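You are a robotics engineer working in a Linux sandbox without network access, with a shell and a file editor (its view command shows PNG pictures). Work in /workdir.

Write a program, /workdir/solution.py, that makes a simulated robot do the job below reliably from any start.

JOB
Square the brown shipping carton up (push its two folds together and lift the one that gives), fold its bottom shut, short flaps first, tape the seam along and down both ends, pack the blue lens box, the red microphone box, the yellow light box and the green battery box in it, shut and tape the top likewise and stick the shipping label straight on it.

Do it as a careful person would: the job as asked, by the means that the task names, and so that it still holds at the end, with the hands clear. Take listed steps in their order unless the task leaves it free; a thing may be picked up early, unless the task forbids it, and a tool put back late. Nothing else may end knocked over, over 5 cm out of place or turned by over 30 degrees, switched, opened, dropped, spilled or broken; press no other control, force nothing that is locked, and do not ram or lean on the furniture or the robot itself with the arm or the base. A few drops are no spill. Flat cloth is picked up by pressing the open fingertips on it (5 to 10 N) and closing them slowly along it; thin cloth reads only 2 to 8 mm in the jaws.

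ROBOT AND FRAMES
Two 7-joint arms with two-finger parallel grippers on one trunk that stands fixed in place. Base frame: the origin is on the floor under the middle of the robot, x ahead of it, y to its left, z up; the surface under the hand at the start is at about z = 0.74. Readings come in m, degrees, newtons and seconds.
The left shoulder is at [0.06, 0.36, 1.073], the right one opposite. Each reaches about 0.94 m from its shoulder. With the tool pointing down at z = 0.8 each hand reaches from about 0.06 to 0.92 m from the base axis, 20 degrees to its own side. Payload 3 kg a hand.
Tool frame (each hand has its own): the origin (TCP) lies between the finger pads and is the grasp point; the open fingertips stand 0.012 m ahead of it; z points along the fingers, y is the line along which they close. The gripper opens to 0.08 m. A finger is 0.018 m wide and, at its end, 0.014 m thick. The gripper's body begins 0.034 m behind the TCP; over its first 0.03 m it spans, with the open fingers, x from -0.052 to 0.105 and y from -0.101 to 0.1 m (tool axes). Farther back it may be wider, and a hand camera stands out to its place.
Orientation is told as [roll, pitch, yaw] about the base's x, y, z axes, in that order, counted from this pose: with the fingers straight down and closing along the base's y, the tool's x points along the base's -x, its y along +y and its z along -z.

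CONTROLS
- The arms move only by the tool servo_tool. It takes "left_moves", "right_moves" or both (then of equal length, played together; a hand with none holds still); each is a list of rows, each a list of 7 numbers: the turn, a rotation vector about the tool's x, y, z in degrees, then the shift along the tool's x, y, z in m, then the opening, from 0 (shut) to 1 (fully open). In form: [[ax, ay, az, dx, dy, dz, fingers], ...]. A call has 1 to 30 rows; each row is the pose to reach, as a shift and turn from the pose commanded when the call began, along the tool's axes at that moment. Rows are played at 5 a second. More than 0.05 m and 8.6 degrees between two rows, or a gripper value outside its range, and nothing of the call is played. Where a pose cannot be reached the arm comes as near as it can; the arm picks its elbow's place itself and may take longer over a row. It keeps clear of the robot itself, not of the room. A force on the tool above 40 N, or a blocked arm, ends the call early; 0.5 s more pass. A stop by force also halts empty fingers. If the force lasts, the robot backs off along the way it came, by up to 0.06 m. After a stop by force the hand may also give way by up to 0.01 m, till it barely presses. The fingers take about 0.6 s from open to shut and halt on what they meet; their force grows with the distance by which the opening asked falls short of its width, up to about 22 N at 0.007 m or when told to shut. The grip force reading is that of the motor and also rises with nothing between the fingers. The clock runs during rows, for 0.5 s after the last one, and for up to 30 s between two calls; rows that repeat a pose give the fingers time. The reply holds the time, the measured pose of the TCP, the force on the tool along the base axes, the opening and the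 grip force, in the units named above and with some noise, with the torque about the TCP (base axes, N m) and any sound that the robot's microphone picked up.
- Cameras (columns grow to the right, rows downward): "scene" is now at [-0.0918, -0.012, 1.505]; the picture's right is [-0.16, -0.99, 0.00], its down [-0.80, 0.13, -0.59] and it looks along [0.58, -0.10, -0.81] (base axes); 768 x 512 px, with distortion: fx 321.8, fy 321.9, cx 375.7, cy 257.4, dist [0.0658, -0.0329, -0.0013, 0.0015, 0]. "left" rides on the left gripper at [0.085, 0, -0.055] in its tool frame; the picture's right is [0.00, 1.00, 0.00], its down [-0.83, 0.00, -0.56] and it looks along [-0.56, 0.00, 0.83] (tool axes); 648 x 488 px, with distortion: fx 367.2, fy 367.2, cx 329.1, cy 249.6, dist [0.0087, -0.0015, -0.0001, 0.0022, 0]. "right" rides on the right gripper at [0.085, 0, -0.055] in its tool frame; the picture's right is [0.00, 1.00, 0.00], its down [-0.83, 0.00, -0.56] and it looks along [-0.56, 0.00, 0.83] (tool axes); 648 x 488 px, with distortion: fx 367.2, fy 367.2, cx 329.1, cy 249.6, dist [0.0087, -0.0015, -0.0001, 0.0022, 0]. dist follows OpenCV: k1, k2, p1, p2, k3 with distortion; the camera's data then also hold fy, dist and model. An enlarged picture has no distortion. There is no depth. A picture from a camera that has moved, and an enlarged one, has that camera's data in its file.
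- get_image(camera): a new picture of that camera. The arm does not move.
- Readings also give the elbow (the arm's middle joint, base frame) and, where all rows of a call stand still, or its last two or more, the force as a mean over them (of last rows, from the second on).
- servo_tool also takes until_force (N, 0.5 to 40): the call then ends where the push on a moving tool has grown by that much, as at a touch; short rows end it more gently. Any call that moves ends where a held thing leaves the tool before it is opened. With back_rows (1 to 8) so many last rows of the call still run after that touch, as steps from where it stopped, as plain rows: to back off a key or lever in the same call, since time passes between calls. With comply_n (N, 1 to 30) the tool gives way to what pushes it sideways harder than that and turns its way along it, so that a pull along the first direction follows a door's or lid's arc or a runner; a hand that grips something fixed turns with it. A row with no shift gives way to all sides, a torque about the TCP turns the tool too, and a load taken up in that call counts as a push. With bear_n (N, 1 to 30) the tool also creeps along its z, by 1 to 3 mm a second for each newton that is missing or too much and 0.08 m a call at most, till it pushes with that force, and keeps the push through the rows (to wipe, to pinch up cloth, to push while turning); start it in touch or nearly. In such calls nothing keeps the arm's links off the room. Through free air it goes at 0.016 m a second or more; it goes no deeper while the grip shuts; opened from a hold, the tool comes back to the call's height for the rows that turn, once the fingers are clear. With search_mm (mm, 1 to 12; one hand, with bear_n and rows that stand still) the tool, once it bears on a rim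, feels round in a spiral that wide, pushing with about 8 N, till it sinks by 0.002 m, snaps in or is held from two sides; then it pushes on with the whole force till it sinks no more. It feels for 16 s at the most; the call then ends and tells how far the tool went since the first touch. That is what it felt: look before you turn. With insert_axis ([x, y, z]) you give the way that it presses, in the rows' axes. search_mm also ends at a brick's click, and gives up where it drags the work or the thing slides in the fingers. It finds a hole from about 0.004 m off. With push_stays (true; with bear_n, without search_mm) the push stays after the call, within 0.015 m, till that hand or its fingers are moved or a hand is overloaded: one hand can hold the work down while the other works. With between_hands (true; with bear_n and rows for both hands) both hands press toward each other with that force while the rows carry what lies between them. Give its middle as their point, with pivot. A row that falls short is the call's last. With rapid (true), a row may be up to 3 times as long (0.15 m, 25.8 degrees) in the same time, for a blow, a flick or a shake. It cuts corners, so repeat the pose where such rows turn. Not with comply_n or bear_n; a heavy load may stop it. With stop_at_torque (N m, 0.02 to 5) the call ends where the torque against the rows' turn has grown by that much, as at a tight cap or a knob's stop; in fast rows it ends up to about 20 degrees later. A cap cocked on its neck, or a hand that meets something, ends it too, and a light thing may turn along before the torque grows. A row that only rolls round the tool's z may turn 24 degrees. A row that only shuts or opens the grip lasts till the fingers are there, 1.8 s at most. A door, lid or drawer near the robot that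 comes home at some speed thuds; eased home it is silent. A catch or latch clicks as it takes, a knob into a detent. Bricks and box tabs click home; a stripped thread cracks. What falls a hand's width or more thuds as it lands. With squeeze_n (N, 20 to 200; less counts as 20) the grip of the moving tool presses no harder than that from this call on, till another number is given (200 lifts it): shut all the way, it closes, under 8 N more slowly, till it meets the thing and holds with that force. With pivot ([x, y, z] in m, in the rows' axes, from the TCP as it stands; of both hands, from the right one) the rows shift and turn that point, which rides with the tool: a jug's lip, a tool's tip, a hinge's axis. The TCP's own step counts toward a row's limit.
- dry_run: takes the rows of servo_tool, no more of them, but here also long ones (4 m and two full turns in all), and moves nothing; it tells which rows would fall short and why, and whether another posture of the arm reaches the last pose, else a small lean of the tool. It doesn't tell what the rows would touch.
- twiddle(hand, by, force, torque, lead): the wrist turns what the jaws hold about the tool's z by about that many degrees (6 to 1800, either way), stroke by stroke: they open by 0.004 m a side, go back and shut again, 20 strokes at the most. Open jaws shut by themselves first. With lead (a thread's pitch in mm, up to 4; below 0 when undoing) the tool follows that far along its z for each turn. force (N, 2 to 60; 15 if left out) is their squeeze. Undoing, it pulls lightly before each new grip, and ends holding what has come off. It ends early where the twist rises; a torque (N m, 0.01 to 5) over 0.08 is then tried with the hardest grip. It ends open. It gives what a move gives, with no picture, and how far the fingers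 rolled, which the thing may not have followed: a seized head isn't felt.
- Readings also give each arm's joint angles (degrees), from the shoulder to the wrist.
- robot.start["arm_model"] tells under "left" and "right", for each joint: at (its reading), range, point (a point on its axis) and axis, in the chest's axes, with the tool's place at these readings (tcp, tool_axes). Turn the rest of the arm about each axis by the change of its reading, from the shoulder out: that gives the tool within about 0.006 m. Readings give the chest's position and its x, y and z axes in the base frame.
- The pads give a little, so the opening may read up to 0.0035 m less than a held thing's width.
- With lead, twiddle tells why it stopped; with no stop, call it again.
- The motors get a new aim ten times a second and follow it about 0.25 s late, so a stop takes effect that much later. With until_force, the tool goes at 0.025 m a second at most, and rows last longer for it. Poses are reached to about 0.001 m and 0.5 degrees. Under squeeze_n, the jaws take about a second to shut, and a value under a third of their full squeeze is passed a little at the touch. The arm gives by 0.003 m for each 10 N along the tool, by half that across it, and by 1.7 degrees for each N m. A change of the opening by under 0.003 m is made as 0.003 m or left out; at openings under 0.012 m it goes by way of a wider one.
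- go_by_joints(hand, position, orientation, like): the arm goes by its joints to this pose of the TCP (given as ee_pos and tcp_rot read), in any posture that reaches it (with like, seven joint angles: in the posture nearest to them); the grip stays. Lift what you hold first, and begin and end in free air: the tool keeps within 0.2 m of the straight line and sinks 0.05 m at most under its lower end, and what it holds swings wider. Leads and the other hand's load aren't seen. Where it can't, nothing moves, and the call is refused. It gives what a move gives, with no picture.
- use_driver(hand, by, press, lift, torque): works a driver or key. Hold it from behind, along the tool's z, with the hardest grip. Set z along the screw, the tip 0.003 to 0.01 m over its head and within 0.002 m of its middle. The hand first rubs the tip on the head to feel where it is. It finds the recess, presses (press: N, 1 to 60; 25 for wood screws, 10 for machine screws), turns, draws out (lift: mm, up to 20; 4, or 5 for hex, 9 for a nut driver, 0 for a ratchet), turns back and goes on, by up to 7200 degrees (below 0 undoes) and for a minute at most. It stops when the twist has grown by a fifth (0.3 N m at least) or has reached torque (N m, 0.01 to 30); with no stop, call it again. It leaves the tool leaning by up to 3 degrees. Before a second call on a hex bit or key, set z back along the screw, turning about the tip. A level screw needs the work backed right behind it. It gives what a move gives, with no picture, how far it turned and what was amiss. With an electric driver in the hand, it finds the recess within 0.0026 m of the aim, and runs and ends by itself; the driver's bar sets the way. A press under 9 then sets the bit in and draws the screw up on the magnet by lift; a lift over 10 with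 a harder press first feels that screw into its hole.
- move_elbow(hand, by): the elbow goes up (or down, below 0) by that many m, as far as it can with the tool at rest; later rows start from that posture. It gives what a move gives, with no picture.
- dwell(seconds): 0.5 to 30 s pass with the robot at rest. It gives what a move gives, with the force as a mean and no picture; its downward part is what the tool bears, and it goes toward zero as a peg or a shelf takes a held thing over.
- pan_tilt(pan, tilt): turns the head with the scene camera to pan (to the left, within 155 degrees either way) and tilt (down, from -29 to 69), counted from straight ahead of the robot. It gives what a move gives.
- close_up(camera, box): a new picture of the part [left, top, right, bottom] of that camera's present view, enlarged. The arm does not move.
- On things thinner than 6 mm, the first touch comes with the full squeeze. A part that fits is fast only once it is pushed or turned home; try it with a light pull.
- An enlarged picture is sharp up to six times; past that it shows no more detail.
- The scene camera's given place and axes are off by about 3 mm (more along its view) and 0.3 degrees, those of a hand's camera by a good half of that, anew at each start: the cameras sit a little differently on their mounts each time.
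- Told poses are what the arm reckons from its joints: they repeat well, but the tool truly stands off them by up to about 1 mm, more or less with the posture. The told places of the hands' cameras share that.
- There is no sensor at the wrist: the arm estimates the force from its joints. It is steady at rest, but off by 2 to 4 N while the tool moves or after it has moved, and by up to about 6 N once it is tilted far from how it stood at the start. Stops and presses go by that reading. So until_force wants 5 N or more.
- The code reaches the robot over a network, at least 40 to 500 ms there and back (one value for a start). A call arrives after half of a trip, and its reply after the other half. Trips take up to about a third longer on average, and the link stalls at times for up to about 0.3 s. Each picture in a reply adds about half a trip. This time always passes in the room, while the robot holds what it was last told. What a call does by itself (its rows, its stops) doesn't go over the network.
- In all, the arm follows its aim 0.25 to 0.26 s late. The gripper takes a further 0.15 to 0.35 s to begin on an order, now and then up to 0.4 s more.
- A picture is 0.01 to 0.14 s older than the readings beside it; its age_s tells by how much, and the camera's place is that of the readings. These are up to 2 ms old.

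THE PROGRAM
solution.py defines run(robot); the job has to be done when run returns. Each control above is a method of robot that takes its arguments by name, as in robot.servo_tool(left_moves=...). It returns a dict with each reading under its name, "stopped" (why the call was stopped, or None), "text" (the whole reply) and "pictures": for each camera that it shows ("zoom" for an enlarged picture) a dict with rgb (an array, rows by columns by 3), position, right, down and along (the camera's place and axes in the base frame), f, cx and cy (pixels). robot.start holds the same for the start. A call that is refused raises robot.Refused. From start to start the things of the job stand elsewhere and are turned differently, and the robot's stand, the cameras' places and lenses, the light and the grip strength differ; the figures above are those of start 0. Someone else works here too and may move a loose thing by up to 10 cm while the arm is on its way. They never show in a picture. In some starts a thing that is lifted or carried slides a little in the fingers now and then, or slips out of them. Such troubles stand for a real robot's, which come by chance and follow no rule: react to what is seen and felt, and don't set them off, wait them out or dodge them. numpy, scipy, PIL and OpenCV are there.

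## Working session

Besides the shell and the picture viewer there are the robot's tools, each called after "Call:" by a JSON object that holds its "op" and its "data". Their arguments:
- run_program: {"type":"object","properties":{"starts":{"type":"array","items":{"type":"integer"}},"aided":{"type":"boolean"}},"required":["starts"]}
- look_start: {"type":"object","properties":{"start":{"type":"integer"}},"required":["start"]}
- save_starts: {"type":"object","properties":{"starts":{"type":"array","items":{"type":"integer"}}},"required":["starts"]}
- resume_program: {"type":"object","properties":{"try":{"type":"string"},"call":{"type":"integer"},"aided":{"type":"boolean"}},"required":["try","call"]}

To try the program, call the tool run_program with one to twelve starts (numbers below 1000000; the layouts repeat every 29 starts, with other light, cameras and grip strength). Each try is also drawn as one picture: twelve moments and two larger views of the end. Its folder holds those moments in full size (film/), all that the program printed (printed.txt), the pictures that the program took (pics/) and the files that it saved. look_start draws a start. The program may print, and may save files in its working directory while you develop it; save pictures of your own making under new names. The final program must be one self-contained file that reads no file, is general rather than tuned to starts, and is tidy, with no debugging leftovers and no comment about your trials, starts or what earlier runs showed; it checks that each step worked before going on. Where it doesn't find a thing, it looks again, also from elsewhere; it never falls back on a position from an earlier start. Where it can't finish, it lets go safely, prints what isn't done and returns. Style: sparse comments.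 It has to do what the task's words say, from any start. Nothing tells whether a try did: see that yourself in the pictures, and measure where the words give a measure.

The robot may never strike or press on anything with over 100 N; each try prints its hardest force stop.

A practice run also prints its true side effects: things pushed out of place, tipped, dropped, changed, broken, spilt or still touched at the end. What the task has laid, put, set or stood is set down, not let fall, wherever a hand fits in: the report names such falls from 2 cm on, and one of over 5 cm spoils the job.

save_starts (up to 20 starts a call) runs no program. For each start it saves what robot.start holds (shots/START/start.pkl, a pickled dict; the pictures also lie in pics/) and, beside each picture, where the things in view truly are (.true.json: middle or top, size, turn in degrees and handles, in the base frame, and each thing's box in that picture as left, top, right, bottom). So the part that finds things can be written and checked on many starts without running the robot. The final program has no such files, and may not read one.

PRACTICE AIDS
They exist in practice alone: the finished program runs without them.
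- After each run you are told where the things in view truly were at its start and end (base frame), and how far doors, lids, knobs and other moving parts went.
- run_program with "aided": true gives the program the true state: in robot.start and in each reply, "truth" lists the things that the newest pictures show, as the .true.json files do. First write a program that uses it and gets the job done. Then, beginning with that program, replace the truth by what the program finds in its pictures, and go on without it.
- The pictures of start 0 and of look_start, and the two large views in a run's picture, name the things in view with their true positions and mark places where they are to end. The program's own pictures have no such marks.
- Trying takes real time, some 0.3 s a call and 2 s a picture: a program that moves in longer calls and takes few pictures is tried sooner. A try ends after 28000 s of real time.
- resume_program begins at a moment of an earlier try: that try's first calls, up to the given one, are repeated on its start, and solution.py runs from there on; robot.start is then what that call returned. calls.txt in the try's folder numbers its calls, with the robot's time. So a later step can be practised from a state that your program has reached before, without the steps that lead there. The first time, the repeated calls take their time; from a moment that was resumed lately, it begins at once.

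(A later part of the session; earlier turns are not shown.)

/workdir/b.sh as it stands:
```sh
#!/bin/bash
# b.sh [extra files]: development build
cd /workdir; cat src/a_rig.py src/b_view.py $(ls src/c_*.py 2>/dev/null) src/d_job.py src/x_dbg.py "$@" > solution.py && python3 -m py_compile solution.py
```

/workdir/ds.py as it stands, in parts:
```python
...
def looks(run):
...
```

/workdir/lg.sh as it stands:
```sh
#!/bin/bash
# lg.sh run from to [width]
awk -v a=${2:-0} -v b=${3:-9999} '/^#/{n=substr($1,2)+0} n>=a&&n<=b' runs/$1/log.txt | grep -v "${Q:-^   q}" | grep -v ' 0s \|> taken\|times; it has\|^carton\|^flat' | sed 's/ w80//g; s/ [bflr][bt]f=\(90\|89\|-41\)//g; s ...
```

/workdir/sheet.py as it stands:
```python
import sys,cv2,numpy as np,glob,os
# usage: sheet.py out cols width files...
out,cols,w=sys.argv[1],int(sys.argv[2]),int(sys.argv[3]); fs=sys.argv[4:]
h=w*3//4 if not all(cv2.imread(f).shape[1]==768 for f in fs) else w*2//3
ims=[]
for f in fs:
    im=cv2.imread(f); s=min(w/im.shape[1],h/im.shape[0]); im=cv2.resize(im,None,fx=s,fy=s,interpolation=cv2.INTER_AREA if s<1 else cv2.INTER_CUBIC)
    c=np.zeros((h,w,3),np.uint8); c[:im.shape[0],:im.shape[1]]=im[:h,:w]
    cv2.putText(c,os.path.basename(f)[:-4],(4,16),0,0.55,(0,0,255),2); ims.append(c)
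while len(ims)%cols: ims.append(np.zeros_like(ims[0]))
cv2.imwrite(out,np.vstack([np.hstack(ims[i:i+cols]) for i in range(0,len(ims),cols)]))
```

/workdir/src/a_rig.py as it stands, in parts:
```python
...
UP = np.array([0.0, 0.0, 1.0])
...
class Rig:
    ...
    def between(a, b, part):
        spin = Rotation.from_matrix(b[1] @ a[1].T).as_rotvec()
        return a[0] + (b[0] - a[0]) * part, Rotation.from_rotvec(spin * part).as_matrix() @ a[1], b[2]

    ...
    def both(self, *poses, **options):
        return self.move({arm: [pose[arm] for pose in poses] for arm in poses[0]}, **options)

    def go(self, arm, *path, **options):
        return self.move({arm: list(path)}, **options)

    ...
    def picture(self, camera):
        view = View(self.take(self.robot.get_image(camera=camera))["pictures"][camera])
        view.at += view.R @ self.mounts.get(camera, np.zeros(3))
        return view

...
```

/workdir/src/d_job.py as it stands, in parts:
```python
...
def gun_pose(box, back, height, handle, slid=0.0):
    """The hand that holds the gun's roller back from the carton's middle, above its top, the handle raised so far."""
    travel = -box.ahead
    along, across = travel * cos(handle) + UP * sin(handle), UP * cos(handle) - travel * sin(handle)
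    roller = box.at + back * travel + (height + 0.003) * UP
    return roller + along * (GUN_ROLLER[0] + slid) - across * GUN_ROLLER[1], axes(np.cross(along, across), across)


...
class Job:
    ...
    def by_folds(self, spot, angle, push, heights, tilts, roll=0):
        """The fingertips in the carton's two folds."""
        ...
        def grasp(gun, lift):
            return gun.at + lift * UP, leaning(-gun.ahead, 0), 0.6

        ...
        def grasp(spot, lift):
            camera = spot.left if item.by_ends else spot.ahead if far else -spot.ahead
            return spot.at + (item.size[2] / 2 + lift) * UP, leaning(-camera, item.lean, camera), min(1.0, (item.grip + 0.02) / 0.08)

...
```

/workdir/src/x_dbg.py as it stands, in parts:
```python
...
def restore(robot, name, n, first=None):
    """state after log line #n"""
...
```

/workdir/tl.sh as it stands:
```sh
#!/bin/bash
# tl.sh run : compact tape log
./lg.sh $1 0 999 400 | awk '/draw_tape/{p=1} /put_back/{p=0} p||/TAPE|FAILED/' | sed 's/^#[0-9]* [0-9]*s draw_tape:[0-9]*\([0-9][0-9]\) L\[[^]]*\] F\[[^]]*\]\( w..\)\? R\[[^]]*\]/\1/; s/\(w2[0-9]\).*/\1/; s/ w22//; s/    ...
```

```bash
cd /workdir && ./lg.sh 056_start95 0 258 300 | grep 'gun' | sed 's/L\[[^]]*\] F\[[^]]*\]//' | grep -v draw_tape | cut -c1-190; ./lg.sh 056_start95 297 303 300 | sed 's/L\[[^]]*\] F\[[^]]*\]//' | cut -c1-170
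```

```text
   SEE tape gun .56 from guess [-34. -27.   0.] err [-2.2  .8  .1] 
   SEE tape gun .93 from guess [ 0. -2.  0.] err [-1.8 -1.   .4] 
   SEE tape gun .82 from guess [ 1.  0. -0.] err [-.7 -.9  .1] 
#74 130s pick:947  g0 R[.42,-.198,.809] F[-1,3,-4] w22 g21  bbf=43 fbf=44 gun[.455,-.181,.808] y0 t1
#75 133s tape:970  R[.419,-.198,1.079] F[1,0,-4] w22  bbf=43 fbf=44 gun[.454,-.18,1.079] y0 t1 lbf=93
#99 196s tape:979  R[.536,.066,1.191] F[3,-1,-4] w22  gun[.553,.066,1.155] y-58 t90 lbf=93
#100 200s put_back:951  R[.448,-.135,1.129] F[2,-1,-4] w22  gun[.486,-.128,1.121] y-15 t23 lbf=93
#101 203s put_back:951  R[.419,-.198,.809] F[-1,0,-2] w22  gun[.456,-.18,.808] y0 t0
#102 205s put_back:952  R[.42,-.198,.779] F[0,1,0] w22  gun[.456,-.18,.779] y0 t0
#125 255s turn_over:932  R[.489,-.073,.852] F[3,0,0]  gun[.465,-.204,.779] y7 t0
   SEE tape gun .78 from guess [ 12. -29.   7.] err [-2.4 -1.   .2] 
   SEE tape gun .92 from guess [-0.  0.  0.] err [-2.4 -1.   .4] 
   SEE tape gun .81 from guess [ 1.  0. -0.] err [-1.2 -.8  .1] 
#257 487s pick:943  g0 R[.434,-.227,.786] F[-2,-2,22] w23 g21  btf=43 ftf=43 gun[.464,-.205,.779] y9 t0 label[.516,-.303,.831] y-90 t0 ltf=88 rtf=88
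#258 489s pick:947  g0 R[.432,-.226,.807] F[2,5,-4] w22 g21  btf=43 ftf=43 gun[.463,-.204,.799] y8 t2 label[.516,-.303,.825] y-90 t0 ltf=88 rtf=88
#297 582s seek:648  R[.433,-.227,.929] F[0,1,1] w48  btf=52 ftf=52 ltf=88 rtf=88
   SEE tape gun .92 from guess [-1. -1.  1.] err [-2.2 -1.2  .1] 
#299 584s seek:650  R[.432,-.228,.829] F[2,2,2] w48  btf=52 ftf=52 ltf=88 rtf=88
   SEE tape gun .82 from guess [ 1.  0. -0.] err [-1.1 -.8 -.1] 
#301 586s pick:942  g0 R[.435,-.227,.786] F[-3,0,18] w48 g0  btf=52 ftf=52 ltf=88 rtf=88
#302 588s pick:943  g0 R[.434,-.227,.787] F[-3,1,18] w23 g21  btf=52 ftf=52 ltf=88 rtf=88
#303 590s pick:947  g0 R[.433,-.226,.808] F[1,6,-7] w22 g16  btf=52 ftf=52 gun[.463,-.204,.798] y8 t3 ltf=88 rtf=88
```

```bash
cd /workdir && ./tl.sh 056_start99 | cut -c1-1500; ./lg.sh 056_start99 0 999 300 | grep 'gun\|stop' | sed 's/L\[[^]]*\] F\[[^]]*\]//' | grep -v 'draw_tape:10[12]' | head -32 | cut -c1-170
```

```text
05 F[2,-1,1] 07 F[2,0,1] 08 F[2,0,0] 09 F[1,-1,1] 11 F[3,-2,0] 13 F[4,-2,12] 13 F[4,-2,9] 15 F[4,1,11] 16 F[4,2,11] 18 F[3,2,10] 18 F[4,2,10] 19 F[3,0,7] w23 19 F[2,-1,8] 20 F[1,-1,3] 20 F[2,-1,1] 24 F[-1,-1,-1] 24 F[0,-1,0] 24 F[1,0,0] 27 F[3,0,-1] 28 F[2,0,0] FAILED the tape does not hold the flaps 05 F[2,0,0] 07 F[3,0,1] 08 F[3,1,1] 09 F[4,-1,2] 11 F[3,0,1] <rip, rip, rip 13 F[2,0,1] 13 F[3,0,10] 15 F[5,0,10] <rip, rip 16 F[3,-1,12] 18 F[4,-1,11] 19 F[5,1,8] <rip, rip 19 F[2,-2,8] <rip, rip, rip 20 F[-2,-1,3] <rip 20 F[0,-2,1] <rip 24 F[0,-2,-1] <snap 27 F[4,-2,1] 28 F[3,-2,1] TAPE [1. 1.] TAPE [1. 1.] 05 F[2,-3,0] 07 F[2,-1,2] 08 F[2,-2,2] 09 F[2,-1,4] 11 F[4,-1,1] <rip, rip 13 F[4,-1,1] 13 F[3,-1,11] <rip 15 F[4,-2,14] <rip, rip 16 F[2,0,13] <rip 18 F[3,-1,13] 18 F[4,-1,13] 18 F[4,-1,12] 19 F[4,-2,8] w23 <rip, rip, rip 19 F[4,0,6] <rip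, rip 20 F[-1,0,2] <rip 20 F[2,0,1] <rip, snap, rip 24 F[1,-2,0] <snap 27 F[2,-2,1] 28 F[2,-2,2] TAPE [1. 1.] TAPE [1. 1.] 
   SEE tape gun .95 from guess [-3. 21. -0.] err [-1.   5.5 -.5] 
   SEE tape gun .92 from guess [-1. -5. -0.] err [-1.7  .3 -.6] 
   SEE tape gun .82 from guess [ 2. -0. -0.] err [-.1 -.2 -.7] 
#76 119s pick:947  g0 R[.501,-.241,.809] F[0,0,-3] w22 g27  bbf=43 fbf=43 gun[.533,-.224,.788] y-1 t1 lbf=93 rbf=92
#77 121s tape:970  R[.501,-.241,1.079] F[-2,0,-5] w22  bbf=43 fbf=43 gun[.533,-.224,1.058] y-1 t1 lbf=93 rbf=92
#78 127s draw_tape:1005  w68 R[.74,.037,1.195] F[2,-1,1] w22  bbf=43 fbf=43 gun[.753,.058,1.161] y171 t91 lbf=93 rbf=92
#84 136s draw_tape:1009  w67 R[.739,.037,1.049] F[1,-1,1] w22  gun[.752,.057,1.011] y-176 t89 lbf=93 rbf=92
#104 184s tape:979  R[.58,.039,1.191] F[4,1,0] w22  bbf=53 fbf=53 gun[.597,.061,1.155] y100 t91 lbf=93 lw=92 rbf=92
#105 191s put_back:951  R[.5,-.24,.81] F[0,-2,-1] w22  bbf=53 fbf=53 gun[.536,-.224,.787] y-1 t3 lbf=93 rbf=92
#106 193s put_back:952  R[.503,-.24,.796] F[1,-1,0] w22  bbf=53 fbf=53 gun[.539,-.224,.779] y-1 t0 lbf=93 rbf=92
   > stopped in row 6 (right hand): the force on the tool passed its limit at 40 N
   SEE tape gun .93 from guess [ 3. -0.  0.] err [-1.7  .1  .5] 
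   SEE tape gun .81 from guess [ 1. -0. -0.] err [-.3 -.4  .2] 
#124 216s pick:947  g0 R[.506,-.242,.809] F[1,-1,-3] w22 g28  bbf=53 fbf=53 gun[.54,-.225,.809] y-1 t1 lbf=93 rbf=92
#125 219s tape:970  R[.506,-.242,1.079] F[0,0,-4] w22  bbf=53 fbf=53 gun[.54,-.225,1.079] y-1 t0 lbf=93 lw=92 rbf=92
#126 224s draw_tape:1005  w68 R[.746,.04,1.195] F[2,0,0] w22  bbf=53 fbf=53 gun[.76,.04,1.159] y174 t91 lbf=93 lw=92 rbf=92
#127 226s draw_tape:1007  w68 R[.746,.04,1.196] F[3,0,1] w22  bbf=53 fbf=53 gun[.759,.039,1.16] y178 t90 lbf=93 lw=92 rbf=92
#131 233s draw_tape:1009  w67 R[.746,.04,1.048] F[4,-1,2] w22  gun[.759,.039,1.013] y178 t90 lbf=93 lw=92 rbf=92
#148 278s tape:979  R[.589,.038,1.19] F[1,0,2] w22  gun[.606,.038,1.156] y104 t90 lbf=93 lw=92 rbf=92
#149 284s put_back:951  R[.506,-.241,.809] F[0,0,-2] w22  gun[.541,-.225,.809] y0 t1 lbf=93 rbf=92
#150 286s put_back:952  R[.505,-.242,.78] F[0,-1,0] w22  gun[.54,-.225,.779] y0 t0 lbf=93 rbf=92
   SEE tape gun .92 from guess [-0. -0. -0.] err [-1.3 -.7  .2] 
   SEE tape gun .81 from guess [ 1. -0. -0.] err [-.7 -1.  -0. ] 
#284 517s pick:947  g0 R[.506,-.242,.808] F[0,-1,-4] w22 g28  btf=43 ftf=43 gun[.54,-.225,.808] y-1 t1 ltf=88
#285 520s tape:970  R[.506,-.242,1.078] F[0,-1,-3] w22  btf=43 ftf=43 gun[.541,-.225,1.078] y-1 t1 ltf=88 lw=91
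#286 525s draw_tape:1005  w68 R[.717,.038,1.116] F[2,-3,0] w22  btf=43 ftf=43 gun[.73,.037,1.08] y173 t91 ltf=88 lw=91
#291 534s draw_tape:1009  w67 R[.716,.037,.97] F[2,-1,4] w22  gun[.73,.037,.933] y173 t91 lw=91
#308 578s tape:979  R[.559,.045,1.112] F[1,-1,1] w22  gun[.576,.044,1.077] y-85 t90 lw=91
#309 582s put_back:951  R[.519,-.174,1.11] F[0,0,-1] w22  gun[.557,-.167,1.103] y-16 t23 lw=91
#310 586s put_back:951  R[.506,-.241,.809] F[0,0,-2] w22  gun[.541,-.224,.809] y-1 t0
#311 587s put_back:952  R[.506,-.242,.779] F[1,0,-1] w22  gun[.542,-.225,.779] y-1 t0
```

```bash
cd /workdir
cat dev/f11.py; cat > dev/h1.py <<'E'
def _run(robot):
    job = restore(robot, '056_start91', 28); rig = job.rig; flat = job.flat
    a = job.by_folds(flat, 20, 0.005, (0.09, 0.03), (0, 0)); b = job.by_folds(flat, 30, 0.003, (0.13, 0.12), (10, 10))
    now = {arm: (arm.p, arm.R, arm.g) for arm in job.arms}
    for x, y, n in ((now, a, 3), (a, b, 5)):
        for k in range(1, n + 1):
            rig.both({arm: rig.between(x[arm], y[arm], k / n) for arm in job.arms}, speed=0.08, spin=20)
    rig.picture('left'); rig.picture('right'); rig.picture('scene')
E
./b.sh dev/h1.py
```

```text
def run(robot):
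    global check, FAR, NEAR
    job = restore(robot, '050_start90', 75); rig, box, right = job.rig, job.box, job.right
    rig.take(robot.get_image(camera='scene'))
    FAR, NEAR = VARIANT
    job.draw_tape()
    rig.go(job.left, job.above(box, box.at[2] + 0.19)[job.left]); rig.go(right, gun_pose(box, 0, 0.09, 90))
    job.put_back(right, lambda lift: (job.gun.at + lift * UP, leaning(-job.gun.ahead, 0), 0.6), 0.33)
    check = lambda *a: None
    job.inspect_tape()
    robot.pan_tilt(pan=150, tilt=-25); robot.get_image(camera='scene')
VARIANT = 105, 21
```

Call:
{"op": "resume_program", "data": {"try": "056_start91", "call": 27, "aided": true}}

```text
start 91: the program ran to its end; ended at 44 s after 11 calls; force stops 0; side effects: gear carton is still touched; gear carton right is still touched; gear carton back is still touched; gear carton left is still touched; picture: runs/057_start91/film.png
truly, at the start (base frame, m): brown shipping carton middle [0.462, 0.079, 0.742], turned -87.0 degrees; blue lens box middle [0.516, 0.378, 0.766], turned -86.0 degrees; brown shipping carton inside top [0.417, 0.077, 0.823], turned -87.0 degrees; red microphone box middle [0.49, 0.29, 0.76], turned -2.0 degrees; yellow light box middle [0.383, 0.38, 0.759], turned 3.0 degrees; green battery box middle [0.366, 0.29, 0.758], turned -5.0 degrees; shipping label middle [0.505, -0.406, 0.825], turned -90.0 degrees; brown shipping carton back top flap middle [0.561, -0.076, 0.751], turned to 0.0 degrees (shut 90.0, open 0.0); brown shipping carton back wall middle [0.47, -0.08, 0.751], turned to 178.0 degrees (shut 90.0, open 0.0); shallow goods tray middle [0.438, 0.336, 0.747], turned -90.0 degrees; brown shipping carton back bottom flap middle [0.379, -0.085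, 0.751], turned to 0.0 degrees (shut 90.0, open 0.0); red tape gun middle [0.445, -0.282, 0.779], turned 0.0 degrees; brown shipping carton front top flap middle [0.553, 0.084, 0.742], turned to 0.0 degrees (shut 90.0, open 0.0); carton leaflet middle [0.792, -0.007, 0.873], turned -91.0 degrees; brown shipping carton left top flap middle [0.548, 0.114, 0.748], turned to 0.0 degrees (shut 90.0, open 0.0); brown shipping carton left wall middle [0.46, 0.11, 0.748], turned to 2.0 degrees (shut 90.0, open 0.0)
truly, at the end (base frame, m): brown shipping carton middle [0.385, 0.086, 0.838], turned -90.0 degrees; blue lens box middle [0.516, 0.378, 0.766], turned -86.0 degrees; brown shipping carton inside top [0.341, 0.064, 0.917], turned -90.0 degrees; red microphone box middle [0.49, 0.29, 0.76], turned -2.0 degrees; yellow light box middle [0.383, 0.38, 0.759], turned 3.0 degrees; green battery box middle [0.366, 0.29, 0.758], turned -5.0 degrees; shipping label middle [0.505, -0.406, 0.825], turned -90.0 degrees; brown shipping carton left wall middle [0.386, 0.116, 0.896], turned to 33.7 degrees (shut 90.0, open 0.0); brown shipping carton right wall middle [0.384, -0.097, 0.833], turned to 33.7 degrees (shut 90.0, open 0.0); brown shipping carton back wall middle [0.385, -0.067, 0.892], turned to 146.3 degrees (shut 90.0, open 0.0); brown shipping carton left top flap middle [0.473, 0.116, 0.896], turned to 0.0 degrees (shut 90.0, open 0.0); brown shipping carton left bottom flap middle [0.298, 0.117, 0.896], turned to 0.2 degrees (shut 90.0, open 0.0); brown shipping carton right top flap middle [0.472, -0.097, 0.833], turned to 0.1 degrees (shut 90.0, open 0.0); brown shipping carton right bottom flap middle [0.297, -0.096, 0.834], turned to 0.1 degrees (shut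 90.0, open 0.0); brown shipping carton back top flap middle [0.476, -0.067, 0.891], turned to 0.0 degrees (shut 90.0, open 0.0); brown shipping carton back bottom flap middle [0.293, -0.066, 0.892], turned to 0.1 degrees (shut 90.0, open 0.0)
truly, parts that move: brown shipping carton back top flap turns from 90 (shut) to 0 (open) degrees: 0 at the start, 0 to 0 on the way, 0 at the end; brown shipping carton back wall turns from 90 (shut) to 0 (open) degrees: 178 at the start, 146.2 to 178 on the way, 146.3 at the end; brown shipping carton back bottom flap turns from 90 (shut) to 0 (open) degrees: 0 at the start, 0 to 0.1 on the way, 0.1 at the end; brown shipping carton front top flap turns from 90 (shut) to 0 (open) degrees: 0 at the start, 0 to 0.1 on the way, 0.1 at the end; brown shipping carton left top flap turns from 90 (shut) to 0 (open) degrees: 0 at the start, 0 to 0 on the way, 0 at the end; brown shipping carton left wall turns from 90 (shut) to 0 (open) degrees: 2 at the start, 2 to 33.8 on the way, 33.7 at the end; brown shipping carton left bottom flap turns from 90 (shut) to 0 (open) degrees: 0 at the start, 0 to 0.2 on the way, 0.2 at the end; brown shipping carton front bottom flap turns from 90 (shut) to 0 (open) degrees: 0 at the start, 0 to 0.1 on the way, 0.1 at the end
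```

```bash
cd /workdir && Q=xxx ./lg.sh 057_start91 0 99 200 | cut -c1-150; ls runs/057_start91/pics; python3 sheet.py v/a.png 3 560 $(ls runs/057_start91/pics/*.png | tail -3)
```

```text
#1 36s __init__:625 L[.386,.204,.811] F[0,22,1] w48 R[.383,-.185,.759] F[0,-23,-1] w48  C[.385,.089,.771] y-90 t15 battery[.366,.29,.758] y-5 t0 gun[.
   q [27, 6, -2, 162, 0, 12, -64, .16, .31, 1.38] [19, 19, 5, 154, -40, 15, -26, .23, -.3, 1.34]
#2 37s  L[.386,.202,.821] F[1,16,3] w48 R[.384,-.184,.767] F[-2,-16,-1] w48  C[.385,.089,.776] y-90 t18 lw=23
   q [27, 4, -1, 162, 0, 14, -64, .15, .31, 1.38] [15, 17, 8, 155, -37, 13, -31, .22, -.3, 1.35]
#3 38s  L[.387,.201,.831] F[-1,10,0] w48 R[.384,-.182,.774] F[-1,-10,-1] w48  C[.385,.089,.78] y-90 t21 lw=28
   q [27, 2, -1, 162, 0, 16, -64, .14, .32, 1.39] [11, 16, 11, 157, -33, 10, -35, .22, -.31, 1.35]
#4 38s  L[.387,.199,.841] F[0,2,-1] w48 R[.384,-.181,.782] F[0,-6,0] w48  C[.385,.089,.787] y-91 t23 lw=32
   q [27, 0, -1, 162, 0, 18, -64, .13, .32, 1.39] [6, 15, 16, 158, -28, 9, -40, .21, -.32, 1.36]
#5 40s  L[.387,.2,.848] F[1,4,-1] w48 R[.384,-.182,.8] F[0,-4,-2] w48  C[.385,.089,.796] y-90 t21 lw=32
   q [28, -2, -1, 163, 5, 18, -69, .13, .33, 1.39] [-3, 11, 26, 160, -19, 10, -49, .2, -.33, 1.37]
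#6 40s  L[.387,.2,.856] F[0,3,-1] w48 R[.384,-.182,.817] F[0,-5,0] w48  C[.385,.088,.806] y-90 t19 lw=33
   q [28, -4, -2, 164, 11, 19, -74, .12, .33, 1.39] [-13, 8, 38, 162, -5, 11, -60, .17, -.33, 1.38]
#7 42s  L[.387,.201,.864] F[0,4,0] w48 R[.384,-.182,.835] F[-1,-4,-1] w48  C[.385,.087,.816] y-90 t18 lw=34
   q [29, -6, -3, 164, 16, 20, -78, .11, .34, 1.39] [-21, 3, 50, 163, 15, 13, -75, .15, -.33, 1.39]
#8 43s  L[.387,.201,.872] F[-1,4,0] w48 q4!9 R[.385,-.183,.852] F[1,-4,-2] w48  C[.385,.087,.827] y-90 t17 lw=34
   q [30, -7, -4, 164, 19, 21, -82, .1, .34, 1.4] [-20, -3, 52, 162, 32, 18, -88, .11, -.31, 1.39]
#9 44s  L[.387,.202,.88] F[0,4,-2] w48 q4!9 R[.384,-.184,.87] F[1,-4,-1] w48  C[.385,.086,.838] y-90 t16 lw=34
   q [31, -9, -5, 165, 22, 22, -85, .09, .35, 1.4] [-20, -9, 53, 162, 41, 24, -95, .08, -.3, 1.39]
044_left.json
044_left.png
045_right.json
045_right.png
046_scene.json
046_scene.png
```

View /workdir/v/a.png

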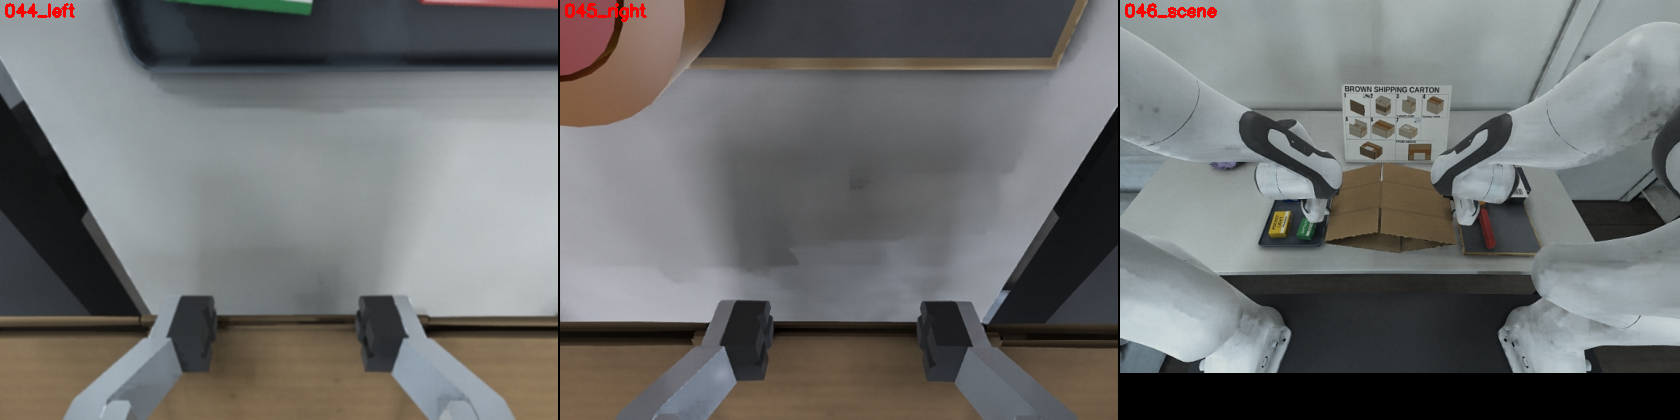

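```bash
cd /workdir && cat > dev/h1.py <<'E'
def _run(robot):
    job = restore(robot, '056_start91', 28); rig = job.rig; flat = job.flat
    a = job.by_folds(flat, 20, 0.005, (0.09, 0.03), (0, 0)); b = job.by_folds(flat, 30, 0.003, (0.13, 0.12), (10, 10))
    rig.both(a, b, speed=0.08, spin=20, hold=1)
    rig.picture('left'); rig.picture('right'); rig.picture('scene')
    robot.pan_tilt(pan=150, tilt=-25); robot.get_image(camera='scene')
E
./b.sh dev/h1.py
```

```text
(no output)
```

Call:
{"op": "resume_program", "data": {"try": "056_start91", "call": 27, "aided": true}}

```text
start 91: the program ran to its end; ended at 42 s after 6 calls; force stops 0; side effects: gear carton is still touched; gear carton right is still touched; gear carton back is still touched; gear carton left is still touched; picture: runs/058_start91/film.png
truly, at the start (base frame, m): brown shipping carton middle [0.462, 0.079, 0.742], turned -87.0 degrees; blue lens box middle [0.516, 0.378, 0.766], turned -86.0 degrees; brown shipping carton inside top [0.417, 0.077, 0.823], turned -87.0 degrees; red microphone box middle [0.49, 0.29, 0.76], turned -2.0 degrees; yellow light box middle [0.383, 0.38, 0.759], turned 3.0 degrees; green battery box middle [0.366, 0.29, 0.758], turned -5.0 degrees; shipping label middle [0.505, -0.406, 0.825], turned -90.0 degrees; brown shipping carton back top flap middle [0.561, -0.076, 0.751], turned to 0.0 degrees (shut 90.0, open 0.0); brown shipping carton back wall middle [0.47, -0.08, 0.751], turned to 178.0 degrees (shut 90.0, open 0.0); shallow goods tray middle [0.438, 0.336, 0.747], turned -90.0 degrees; brown shipping carton back bottom flap middle [0.379, -0.085, 0.751], turned to 0.0 degrees (shut 90.0, open 0.0); red tape gun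 middle [0.445, -0.282, 0.779], turned 0.0 degrees; brown shipping carton front top flap middle [0.553, 0.084, 0.742], turned to 0.0 degrees (shut 90.0, open 0.0); carton leaflet middle [0.792, -0.007, 0.873], turned -91.0 degrees; brown shipping carton left top flap middle [0.548, 0.114, 0.748], turned to 0.0 degrees (shut 90.0, open 0.0); brown shipping carton left wall middle [0.46, 0.11, 0.748], turned to 2.0 degrees (shut 90.0, open 0.0)
truly, at the end (base frame, m): brown shipping carton middle [0.387, 0.086, 0.837], turned -89.0 degrees; red microphone box middle [0.49, 0.29, 0.76], turned -2.0 degrees; green battery box middle [0.366, 0.29, 0.758], turned -5.0 degrees; brown shipping carton left wall middle [0.383, 0.116, 0.896], turned to 34.2 degrees (shut 90.0, open 0.0); brown shipping carton right wall middle [0.387, -0.097, 0.832], turned to 34.2 degrees (shut 90.0, open 0.0); brown shipping carton back wall middle [0.383, -0.067, 0.891], turned to 145.8 degrees (shut 90.0, open 0.0); brown shipping carton left top flap middle [0.471, 0.115, 0.902], turned to 0.0 degrees (shut 90.0, open 0.0); brown shipping carton left bottom flap middle [0.296, 0.116, 0.89], turned to 0.2 degrees (shut 90.0, open 0.0); brown shipping carton right top flap middle [0.474, -0.097, 0.839], turned to 0.1 degrees (shut 90.0, open 0.0); brown shipping carton right bottom flap middle [0.299, -0.096, 0.826], turned to 0.1 degrees (shut 90.0, open 0.0); brown shipping carton back top flap middle [0.474, -0.068, 0.898], turned to 0.0 degrees (shut 90.0, open 0.0); brown shipping carton back bottom flap middle [0.291, -0.066, 0.885], turned to 0.1 degrees (shut 90.0, open 0.0); brown shipping carton front top flap middle [0.479, 0.085, 0.844], turned to 0.1 degrees (shut 90.0, open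 0.0); brown shipping carton front bottom flap middle [0.296, 0.086, 0.831], turned to 0.1 degrees (shut 90.0, open 0.0); red tape gun middle [0.445, -0.282, 0.779], turned 0.0 degrees; shallow goods tray middle [0.438, 0.336, 0.747], turned -90.0 degrees
truly, parts that move: brown shipping carton back top flap turns from 90 (shut) to 0 (open) degrees: 0 at the start, 0 to 0 on the way, 0 at the end; brown shipping carton back wall turns from 90 (shut) to 0 (open) degrees: 178 at the start, 145.8 to 178 on the way, 145.8 at the end; brown shipping carton back bottom flap turns from 90 (shut) to 0 (open) degrees: 0 at the start, 0 to 0.1 on the way, 0.1 at the end; brown shipping carton front top flap turns from 90 (shut) to 0 (open) degrees: 0 at the start, 0 to 0.1 on the way, 0.1 at the end; brown shipping carton left top flap turns from 90 (shut) to 0 (open) degrees: 0 at the start, 0 to 0 on the way, 0 at the end; brown shipping carton left wall turns from 90 (shut) to 0 (open) degrees: 2 at the start, 2 to 34.2 on the way, 34.2 at the end; brown shipping carton right wall turns from 90 (shut) to 0 (open) degrees: 17.1 at the start, 17.1 to 34.2 on the way, 34.2 at the end; brown shipping carton right top flap turns from 90 (shut) to 0 (open) degrees: 0.1 at the start, 0.1 to 0.1 on the way, 0.1 at the end
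```

```bash
cd /workdir && for r in 056_start105 056_start95; do n=$(./lg.sh $r 0 999 | grep -B3 'left the tool\|held thing' | grep '^#' | tail -1 | sed 's/^#\([0-9]*\).*/\1/'); ./lg.sh $r $((n-2)) $((n+1)) 260 | sed 's/R\[[^]]*\] F\[[^]]*\]//'; done; grep -l 'held thing\|left the tool' runs/*/log.txt
```

```text
#161 301s pick:943 L[.496,.279,.776] F[-1,0,1] w44 g29  g0  btf=-42 ftf=-42
#162 302s pick:947 L[.497,.279,.806] F[1,-2,-2] w44 g29  g0  btf=-42 ftf=-42 microphone[.497,.279,.79] y-3 t0
#163 303s pack:1048 L[.497,.279,.914] F[1,0,0] w0   btf=-42 ftf=-42 microphone[.499,.285,.76] y0 t0
   > stopped in row 4 (left hand): the held thing left the tool; the commanded pose is now the measured one
   FAILED stopped in row 4 (left hand): the held thing left the tool; the commanded pose is now the measured one
#164 305s rise:636 L[.497,.279,1.1] F[-1,-2,0] w0   btf=-42 ftf=-42
#162 318s pick:942 L[.493,.393,.776] F[-1,-1,-1] w64 g0  g0  ftf=-42
#163 320s pick:943 L[.492,.393,.776] F[-1,-1,-1] w44 g21  g0  ftf=-42
#164 322s pick:947 L[.492,.393,.806] F[-2,0,-1] w34 g0  g0  ftf=-42
   > stopped in row 3 (left hand): the held thing left the tool; the commanded pose is now the measured one
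   FAILED stopped in row 3 (left hand): the held thing left the tool; the commanded pose is now the measured one
#165 324s rise:636 L[.492,.393,1.1] F[0,-1,-1] w0   ftf=-42
runs/056_start105/log.txt
runs/056_start95/log.txt
```

```bash
cd /workdir && python3 - <<'E'
import glob, json, numpy as np
for f in sorted(glob.glob('runs/0[45]*/looks.jsonl')):
    last = {}; out = []
    for l in open(f):
        d = json.loads(l)
        if not d.get('true') or d['kind'] in ('carton', 'flat carton'): continue
        p = np.array(d['true']['at'][:2]); k = d['kind']
        if k in last and np.linalg.norm(p - last[k]) > 0.012 and not (k == 'label' and np.linalg.norm(p - last[k]) > .2): out.append('%s %s' % (k, (1000 * (p - last[k])).round()))
        last[k] = p
    print(f.split('/')[1], len(last), out, end=' | ')
E
```

```text
040_start30 0 [] | 041_start30 2 [] | 041_start34 7 ['flat [-21.  -9.]'] | 041_start35 2 ['flat [-30.  10.]'] | 041_start39 2 ['flat [-71.   5.]'] | 041_start49 2 ['flat [-112.    7.]'] | 041_start50 7 ['flat [-39.  -1.]'] | 042_start30 3 ['flat [-71.   7.]'] | 042_start34 7 ['flat [-20.  -8.]'] | 042_start47 2 ['flat [-62.  23.]'] | 042_start50 8 ['flat [-38.  -1.]'] | 043_start50 0 [] | 044_start50 0 [] | 045_start50 0 [] | 046_start30 3 ['flat [-71.   7.]'] | 046_start34 8 ['flat [-21.  -8.]'] | 046_start35 8 ['flat [-22.  10.]'] | 046_start47 8 ['flat [-68.  25.]'] | 047_start34 1 [] | 048_start59 6 [] | 048_start76 6 [] | 049_start60 6 [] | 049_start63 6 [] | 049_start69 6 [] | 049_start78 6 [] | 050_start60 6 [] | 050_start69 6 [] | 050_start90 6 [] | 050_start94 6 [] | 051_start90 0 [] | 052_start90 0 [] | 053_start90 0 [] | 054_start90 0 [] | 055_start90 0 [] | 056_start105 6 [] | 056_start90 6 [] | 056_start91 6 [] | 056_start95 6 ['tape gun [ 13.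 -29.]'] | 056_start96 6 ['green battery box [21. 49.]'] | 056_start99 6 [] | 057_start91 0 [] | 058_start91 0 [] | 
```

```bash
cd /workdir && ./lg.sh 056_start96 0 999 300 | grep -B2 -A3 'battery' | sed 's/R\[[^]]*\] F\[[^]]*\]//' | cut -c1-190 | sed -n '1,200p' | grep -v '^--' | awk 'NR>5' | head -30
```

```text
   SEE label .96 from guess [ 4. -3. -0.] err [1.5 .4 .3] 
#184 340s pack:1044 L[.483,.302,.973] F[0,-1,0]   btf=-42
#185 341s seek:648 L[.483,.302,.892] F[0,0,0]   btf=-42
   SEE green battery box .99 from guess [ 4. -5. -0.] err [-.3 -.3  .1] 
#187 342s seek:650 L[.487,.297,.817] F[3,-2,1]   battery[.509,.346,.758] y-11 t0 btf=-42
   SEE green battery box .67 from guess [21. 48. -3.] err [ .1 -.8 -.4] 
#189 344s seek:648 L[.509,.345,.892] F[0,-2,1]   btf=-42
   SEE green battery box .99 from guess [ 0.  0. -0.] err [ .1 -.6 -.5] 
#191 345s seek:650 L[.509,.346,.817] F[0,-1,1]   btf=-42
   SEE green battery box .97 from guess [ 0. -0.  0.] err [ .3 -1.  -.2] 
#193 347s pick:942 L[.509,.345,.772] F[1,1,3] g0  g0  btf=-42
#194 349s pick:943 L[.509,.345,.772] F[1,1,3] w66 g37  g0  btf=-42
#195 350s pick:947 L[.509,.346,.801] F[1,-1,-1] w66 g37  g0  battery[.509,.346,.788] y-11 t0 btf=-42
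#196 352s pack:1048 L[.509,.346,.972] F[1,-1,-1] w66   battery[.509,.346,.958] y-11 t0 btf=-42
#197 355s put_in:1065 L[.549,-.031,.983] F[0,-1,0] w66   battery[.549,-.031,.969] y-1 t0 btf=-42
#198 356s put_in:1065 L[.549,-.031,.983] F[0,-1,-1] w66   btf=-42
#199 359s put_in:1066 L[.549,-.032,.854] F[1,-2,0] w66   battery[.549,-.031,.84] y-1 t0 btf=-42
#200 361s put_in:1067 L[.549,-.031,.81] F[0,-1,0] w66   battery[.549,-.03,.796] y-1 t0 btf=-42
#201 363s put_in:1068 L[.549,-.031,.81] F[0,-1,0] w77   battery[.549,-.031,.79] y-1 t0 btf=-42
#202 366s put_in:1069 L[.549,-.031,.983] F[0,0,1] w77   btf=-42
   PACKED green True
#204 368s seek:648 L[.552,.2,1.034] F[1,-1,1] w77   btf=-42
#211 378s fold_top:874 L[.415,.011,.982] F[0,-1,0] w77   btf=-42
#212 380s fold_top:875 L[.415,.011,.901] F[0,-2,0] w77   btf=-42
#213 383s fold_top:877 L[.478,.009,.844] F[5,0,5] w77   C[.551,.088,.792] y-3 t90 battery[.548,-.032,.79] y-3 t0 lens[.478,.024,.769] y175 t0 light[.553,.037,.791] y-93 t0 ltf=106 microphone
#214 384s fold_top:878 L[.457,.01,.982] F[0,-2,1] w77   btf=-42 ltf=53 rtf=57
#215 388s fold_top:880 L[.551,.049,.948] F[2,-1,1] w77   btf=-42 ltf=53 rtf=57
#216 391s fold_top:881 L[.553,.052,.856] F[2,6,17]   C[.541,.09,.792] y-2 t90 battery[.542,-.031,.789] y-1 t0 ftf=-44 lens[.471,.023,.769] y177 t0 light[.545,.039,.791] y-91 t0 microphone[.5
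#217 393s fold_top:882 L[.553,.052,.856] F[2,6,16]   btf=-42 ftf=-45 rtf=88
#218 396s fold_top:882 L[.553,.053,.855] F[2,7,16]   btf=50 ftf=-45
```

```bash
cd /workdir && for r in 056_start{90,95,96,99,105} 050_start{60,69,94}; do echo $r; ./lg.sh $r 0 999 600 | grep 'fold_top:8\(7[78]\|8[01]\|8[3-9]\)\|fold_top:8[5-6]' | grep -v seek | awk '{s=$3" "$5; for(i=6;i<=NF;i++){if($i~/^F\[/||$i~/^C\[/||$i~/tf=/)s=s" "$i}; print s}' | sed 's/fold_top://' | tr '\n' '|' | cut -c1-620; echo; done 2>&1 | head -20
```

```text
056_start90
877 F[4,-1,3] F[-2,-1,4] C[.552,.036,.792] ltf=108 rtf=112|878 F[0,-1,-2] F[0,-1,0] btf=-42 ftf=-42 ltf=55 rtf=57|880 F[0,0,0] F[0,2,1] btf=-42 ftf=-42 ltf=55 rtf=57|881 F[-2,6,16] F[0,0,-1] ftf=-46 rtf=88|883 F[1,0,-2] F[1,-3,4] btf=49 ftf=-42 ltf=85|884 F[0,0,0] F[2,-3,4] btf=49 ftf=-42 ltf=85|884 F[0,7,0] F[2,-3,3] btf=50 ftf=50 ltf=88 rtf=88|885 F[1,4,4] F[0,-3,7] btf=87 ftf=87|

056_start95
877 F[4,0,6] F[0,0,7] C[.491,.146,.792] ltf=109 rtf=111|878 F[0,0,-1] F[1,2,1] ltf=55 rtf=56|880 F[0,0,1] F[2,1,1] ltf=55 rtf=56|881 F[1,3,12] F[2,0,1] ftf=-47 ltf=91 rtf=91|883 F[0,-1,-2] F[3,-4,5] C[.489,.146,.792] btf=51 ftf=-42 ltf=85|884 F[1,-1,1] F[3,-3,5] btf=51 ftf=-42 ltf=85|884 F[0,7,2] F[2,-5,3] btf=52 ftf=49 ltf=88 rtf=88|885 F[-1,2,6] F[0,-3,5] btf=87 ftf=87|

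056_start96
877 F[5,0,5] F[-4,1,7] C[.551,.088,.792] ltf=106 rtf=112|878 F[0,-2,1] F[1,1,1] btf=-42 ltf=53 rtf=57|880 F[2,-1,1] F[3,-1,0] btf=-42 ltf=53 rtf=57|881 F[2,6,17] F[3,1,1] C[.541,.09,.792] ftf=-44 rtf=88|883 F[2,-1,1] F[2,-4,3] btf=49 ltf=85|884 F[2,-2,2] F[2,-2,4] btf=49 ltf=85|884 F[0,5,4] F[0,-5,2] C[.545,.091,.792] btf=50 ftf=52 ltf=88 rtf=88|885 F[2,2,8] F[1,-2,5] btf=88 ftf=87|

056_start99
877 F[4,-2,4] F[-2,0,6] ltf=108 rtf=111|878 F[-1,-2,-1] F[1,0,1] ltf=56 rtf=58|880 F[1,0,1] F[1,0,2] ltf=56 rtf=58|881 F[0,4,10] F[1,-1,2] C[.531,.127,.792] ftf=-48 ltf=91 rtf=91|883 F[-2,0,0] F[0,-6,7] btf=53 ltf=88 rtf=86|884 F[-1,0,1] F[0,-4,8] btf=53 ltf=88 rtf=86|884 F[-2,6,3] F[0,-5,6] btf=53 ftf=48 ltf=88 rtf=88|885 F[-2,3,6] F[3,-3,9] btf=87 ftf=87|

056_start105
877 F[4,-1,5] F[-2,-1,6] C[.422,.07,.792] ltf=108 rtf=111|878 F[1,1,-1] F[1,1,0] ltf=55 rtf=57|880 F[0,-1,1] F[-1,1,-2] ltf=55 rtf=57|881 F[0,4,14] F[-1,1,-2] C[.423,.066,.792] ftf=-48 ltf=91 rtf=91|883 F[-1,0,0] F[-1,-4,4] C[.421,.068,.792] btf=53 ftf=-42 ltf=86|884 F[0,-2,-3] F[-1,-2,5] btf=53 ftf=-42 ltf=86|884 F[2,4,-1] F[-2,-4,3] C[.421,.066,.792] btf=54 ftf=48 ltf=88 rtf=88|885 F[0,0,1] F[0,-3,5] btf=88 ftf=88|

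050_start60
877 F[6,1,5] F[-4,-2,7] C[.538,.094,.792] ltf=107 rtf=112|878 F[0,0,-1] F[0,0,1] btf=-42 ftf=-42 ltf=54 rtf=58|880 F[0,0,0] F[-1,2,-1] btf=-42 ftf=-42 ltf=54 rtf=58|881 F[1,7,12] F[-1,2,0] C[.529,.093,.792] ftf=-48|883 F[0,0,-1] F[-2,-2,0] btf=50 ftf=-42 ltf=85|884 F[-1,0,1] F[-2,-2,1] btf=50 ftf=-42 ltf=85|884 F[-1,7,3] F[-4,-2,2] btf=51 ftf=51 ltf=88 rtf=88|885 F[0,3,6] F[-3,-3,5] btf=88 ftf=87|

050_start69
877 F[6,-1,6] F[-2,0,6] C[.526,.11,.792] ltf=105 rtf=111|878 F[1,0,1] F[3,-1,2] ltf=53 rtf=56|880 F[0,0,2] F[1,1,2] ltf=53 rtf=56|881 F[-1,9,14] F[1,1,2] ftf=-44|883 F[1,0,-1] F[3,-4,6] btf=50 ltf=85|884 F[0,0,3] F[3,-2,7] btf=50 ltf=85|884 F[0,5,5] F[3,-3,4] C[.525,.109,.792] btf=52 ftf=48 ltf=88 rtf=88|885 F[-1,3,6] F[3,-1,6] btf=86 ftf=85|
```

```bash
cd /workdir && cat > dev/h2.py <<'E'
def _run(robot):
    job = restore(robot, '056_start99', 75); rig = job.rig; arm = job.right
    rig.picture('right')
    rig.go(arm, (arm.p + 0.03 * UP,), speed=0.05); rig.picture('right')
    rig.go(arm, (arm.p + 0.27 * UP,), speed=0.15); rig.picture('right')
    p, R = gun_pose(job.box, -0.137, 0.1, 97)
    rig.go(arm, (p - 0.12 * job.box.left, R), (p,), speed=0.15, spin=30); rig.picture('right')
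    robot.pan_tilt(pan=150, tilt=-25); robot.get_image(camera='scene')
E
./b.sh dev/h2.py; ./lg.sh 056_start99 73 76 150
```

```text
#74 116s pick:942 L[.55,.23,1.112] F[0,1,1] g0 R[.501,-.241,.779] F[0,0,1] w48 g0  fbf=43 lbf=93 rbf=92
#75 118s pick:943 L[.55,.23,1.112] F[0,0,1] g0 R[.501,-.241,.779] F[0,0,2] w22 g27  fbf=43 lbf=93 rbf=92
#76 119s pick:947 L[.551,.23,1.112] F[0,0,1] g0 R[.501,-.241,.809] F[0,0,-3] w22 g27  bbf=43 fbf=43 gun[.533,-.224,.788] y-1 t1 lbf=93 rbf=92
```

Call:
{"op": "resume_program", "data": {"try": "056_start99", "call": 74, "aided": true}}

```text
start 99: the program ran to its end; ended at 130 s after 9 calls; force stops 0; side effects: tape gun is still touched; picture: runs/059_start99/film.png
truly, at the start (base frame, m): brown shipping carton middle [0.502, 0.12, 0.742], turned -91.0 degrees; blue lens box middle [0.609, 0.436, 0.766], turned -86.0 degrees; brown shipping carton inside top [0.458, 0.121, 0.823], turned -91.0 degrees; red microphone box middle [0.582, 0.348, 0.76], turned -2.0 degrees; yellow light box middle [0.476, 0.439, 0.759], turned 3.0 degrees; green battery box middle [0.458, 0.349, 0.758], turned -5.0 degrees; shipping label middle [0.594, -0.348, 0.825], turned -90.0 degrees; brown shipping carton back wall middle [0.499, -0.04, 0.751], turned to 178.0 degrees (shut 90.0, open 0.0); brown shipping carton back top flap middle [0.591, -0.042, 0.751], turned to 0.0 degrees (shut 90.0, open 0.0); brown shipping carton back bottom flap middle [0.408, -0.038, 0.751], turned to 0.0 degrees (shut 90.0, open 0.0); brown shipping carton front top flap middle [0.594, 0.118, 0.742], turned to 0.0 degrees (shut 90.0, open 0.0); red tape gun middle [0.535, -0.223, 0.779], turned 0.0 degrees; brown shipping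 carton left wall middle [0.503, 0.15, 0.748], turned to 2.0 degrees (shut 90.0, open 0.0); brown shipping carton left top flap middle [0.59, 0.148, 0.748], turned to 0.0 degrees (shut 90.0, open 0.0); brown shipping carton front bottom flap middle [0.411, 0.122, 0.742], turned to 0.0 degrees (shut 90.0, open 0.0); shallow goods tray middle [0.531, 0.395, 0.747], turned -90.0 degrees
truly, at the end (base frame, m): brown shipping carton middle [0.552, 0.122, 0.871], turned -180.0 degrees; blue lens box middle [0.609, 0.436, 0.766], turned -86.0 degrees; red microphone box middle [0.582, 0.348, 0.76], turned -2.0 degrees; yellow light box middle [0.476, 0.439, 0.759], turned 3.0 degrees; green battery box middle [0.458, 0.349, 0.758], turned -5.0 degrees; red tape gun middle [0.753, 0.057, 1.161], turned 171.0 degrees; brown shipping carton front bottom flap middle [0.552, 0.094, 0.952], turned to 43.4 degrees (shut 90.0, open 0.0); brown shipping carton left bottom flap middle [0.62, 0.042, 0.916], turned to 92.7 degrees (shut 90.0, open 0.0); brown shipping carton back bottom flap middle [0.546, -0.014, 0.952], turned to 42.7 degrees (shut 90.0, open 0.0); brown shipping carton left wall middle [0.661, 0.04, 0.871], turned to 87.6 degrees (shut 90.0, open 0.0); brown shipping carton front top flap middle [0.552, 0.121, 0.78], turned to 0.4 degrees (shut 90.0, open 0.0); brown shipping carton back wall middle [0.546, -0.042, 0.871], turned to 92.4 degrees (shut 90.0, open 0.0); brown shipping carton left top flap middle [0.661, 0.04, 0.784], turned to 0.0 degrees (shut 90.0, open 0.0); carton leaflet middle [0.88, 0.057, 0.873], turned -109.0 degrees; shallow goods tray middle [0.531, 0.395, 0.747], turned -90.0 degrees; brown shipping carton back top flap middle [0.546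, -0.041, 0.78], turned to 0.7 degrees (shut 90.0, open 0.0)
truly, parts that move: brown shipping carton back wall turns from 90 (shut) to 0 (open) degrees: 178 at the start, 45 to 178 on the way, 92.4 at the end; brown shipping carton back top flap turns from 90 (shut) to 0 (open) degrees: 0 at the start, 0 to 0.8 on the way, 0.7 at the end; brown shipping carton back bottom flap turns from 90 (shut) to 0 (open) degrees: 0 at the start, 0 to 86 on the way, 42.7 at the end; brown shipping carton front top flap turns from 90 (shut) to 0 (open) degrees: 0 at the start, 0 to 0.8 on the way, 0.4 at the end; brown shipping carton left wall turns from 90 (shut) to 0 (open) degrees: 2 at the start, 2 to 135 on the way, 87.6 at the end; brown shipping carton left top flap turns from 90 (shut) to 0 (open) degrees: 0 at the start, 0 to 0 on the way, 0 at the end; brown shipping carton front bottom flap turns from 90 (shut) to 0 (open) degrees: 0 at the start, 0 to 87.4 on the way, 43.4 at the end; brown shipping carton left bottom flap turns from 90 (shut) to 0 (open) degrees: 0 at the start, 0 to 172 on the way, 92.7 at the end
```

```bash
cd /workdir && ./lg.sh 059_start99 0 99 400 | sed 's/L\[[^]]*\] F\[[^]]*\]//' | grep -o '^#[0-9]*\|R\[[^]]*\] F[^ ]*\|gun\[.*\] y[-0-9]* t[0-9]*' | tr '\n' ' ' | cut -c1-600; python3 sheet.py v/a.png 4 420 $(ls runs/059_start99/pics/*right.png | tail -4)
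```

```text
#1 R[.501,-.241,.779] F[0,0,2] gun[.535,-.224,.779] y-1 t0 label[.594,-.348,.825] y-90 t0 lbf=93 lens[.609,.436,.766] y-86 t0 light[.476,.439,.759] y3 t0 microphone[.582,.348,.76] y-2 t0 #3 R[.501,-.241,.809] F[0,1,-4] gun[.534,-.224,.789] y-1 t1 #5 R[.501,-.241,1.078] F[-1,-1,-4] gun[.534,-.224,1.058] y-1 t1 #7 R[.74,.036,1.196] F[2,-2,1] gun[.753,.056,1.161] y172 t91 
```

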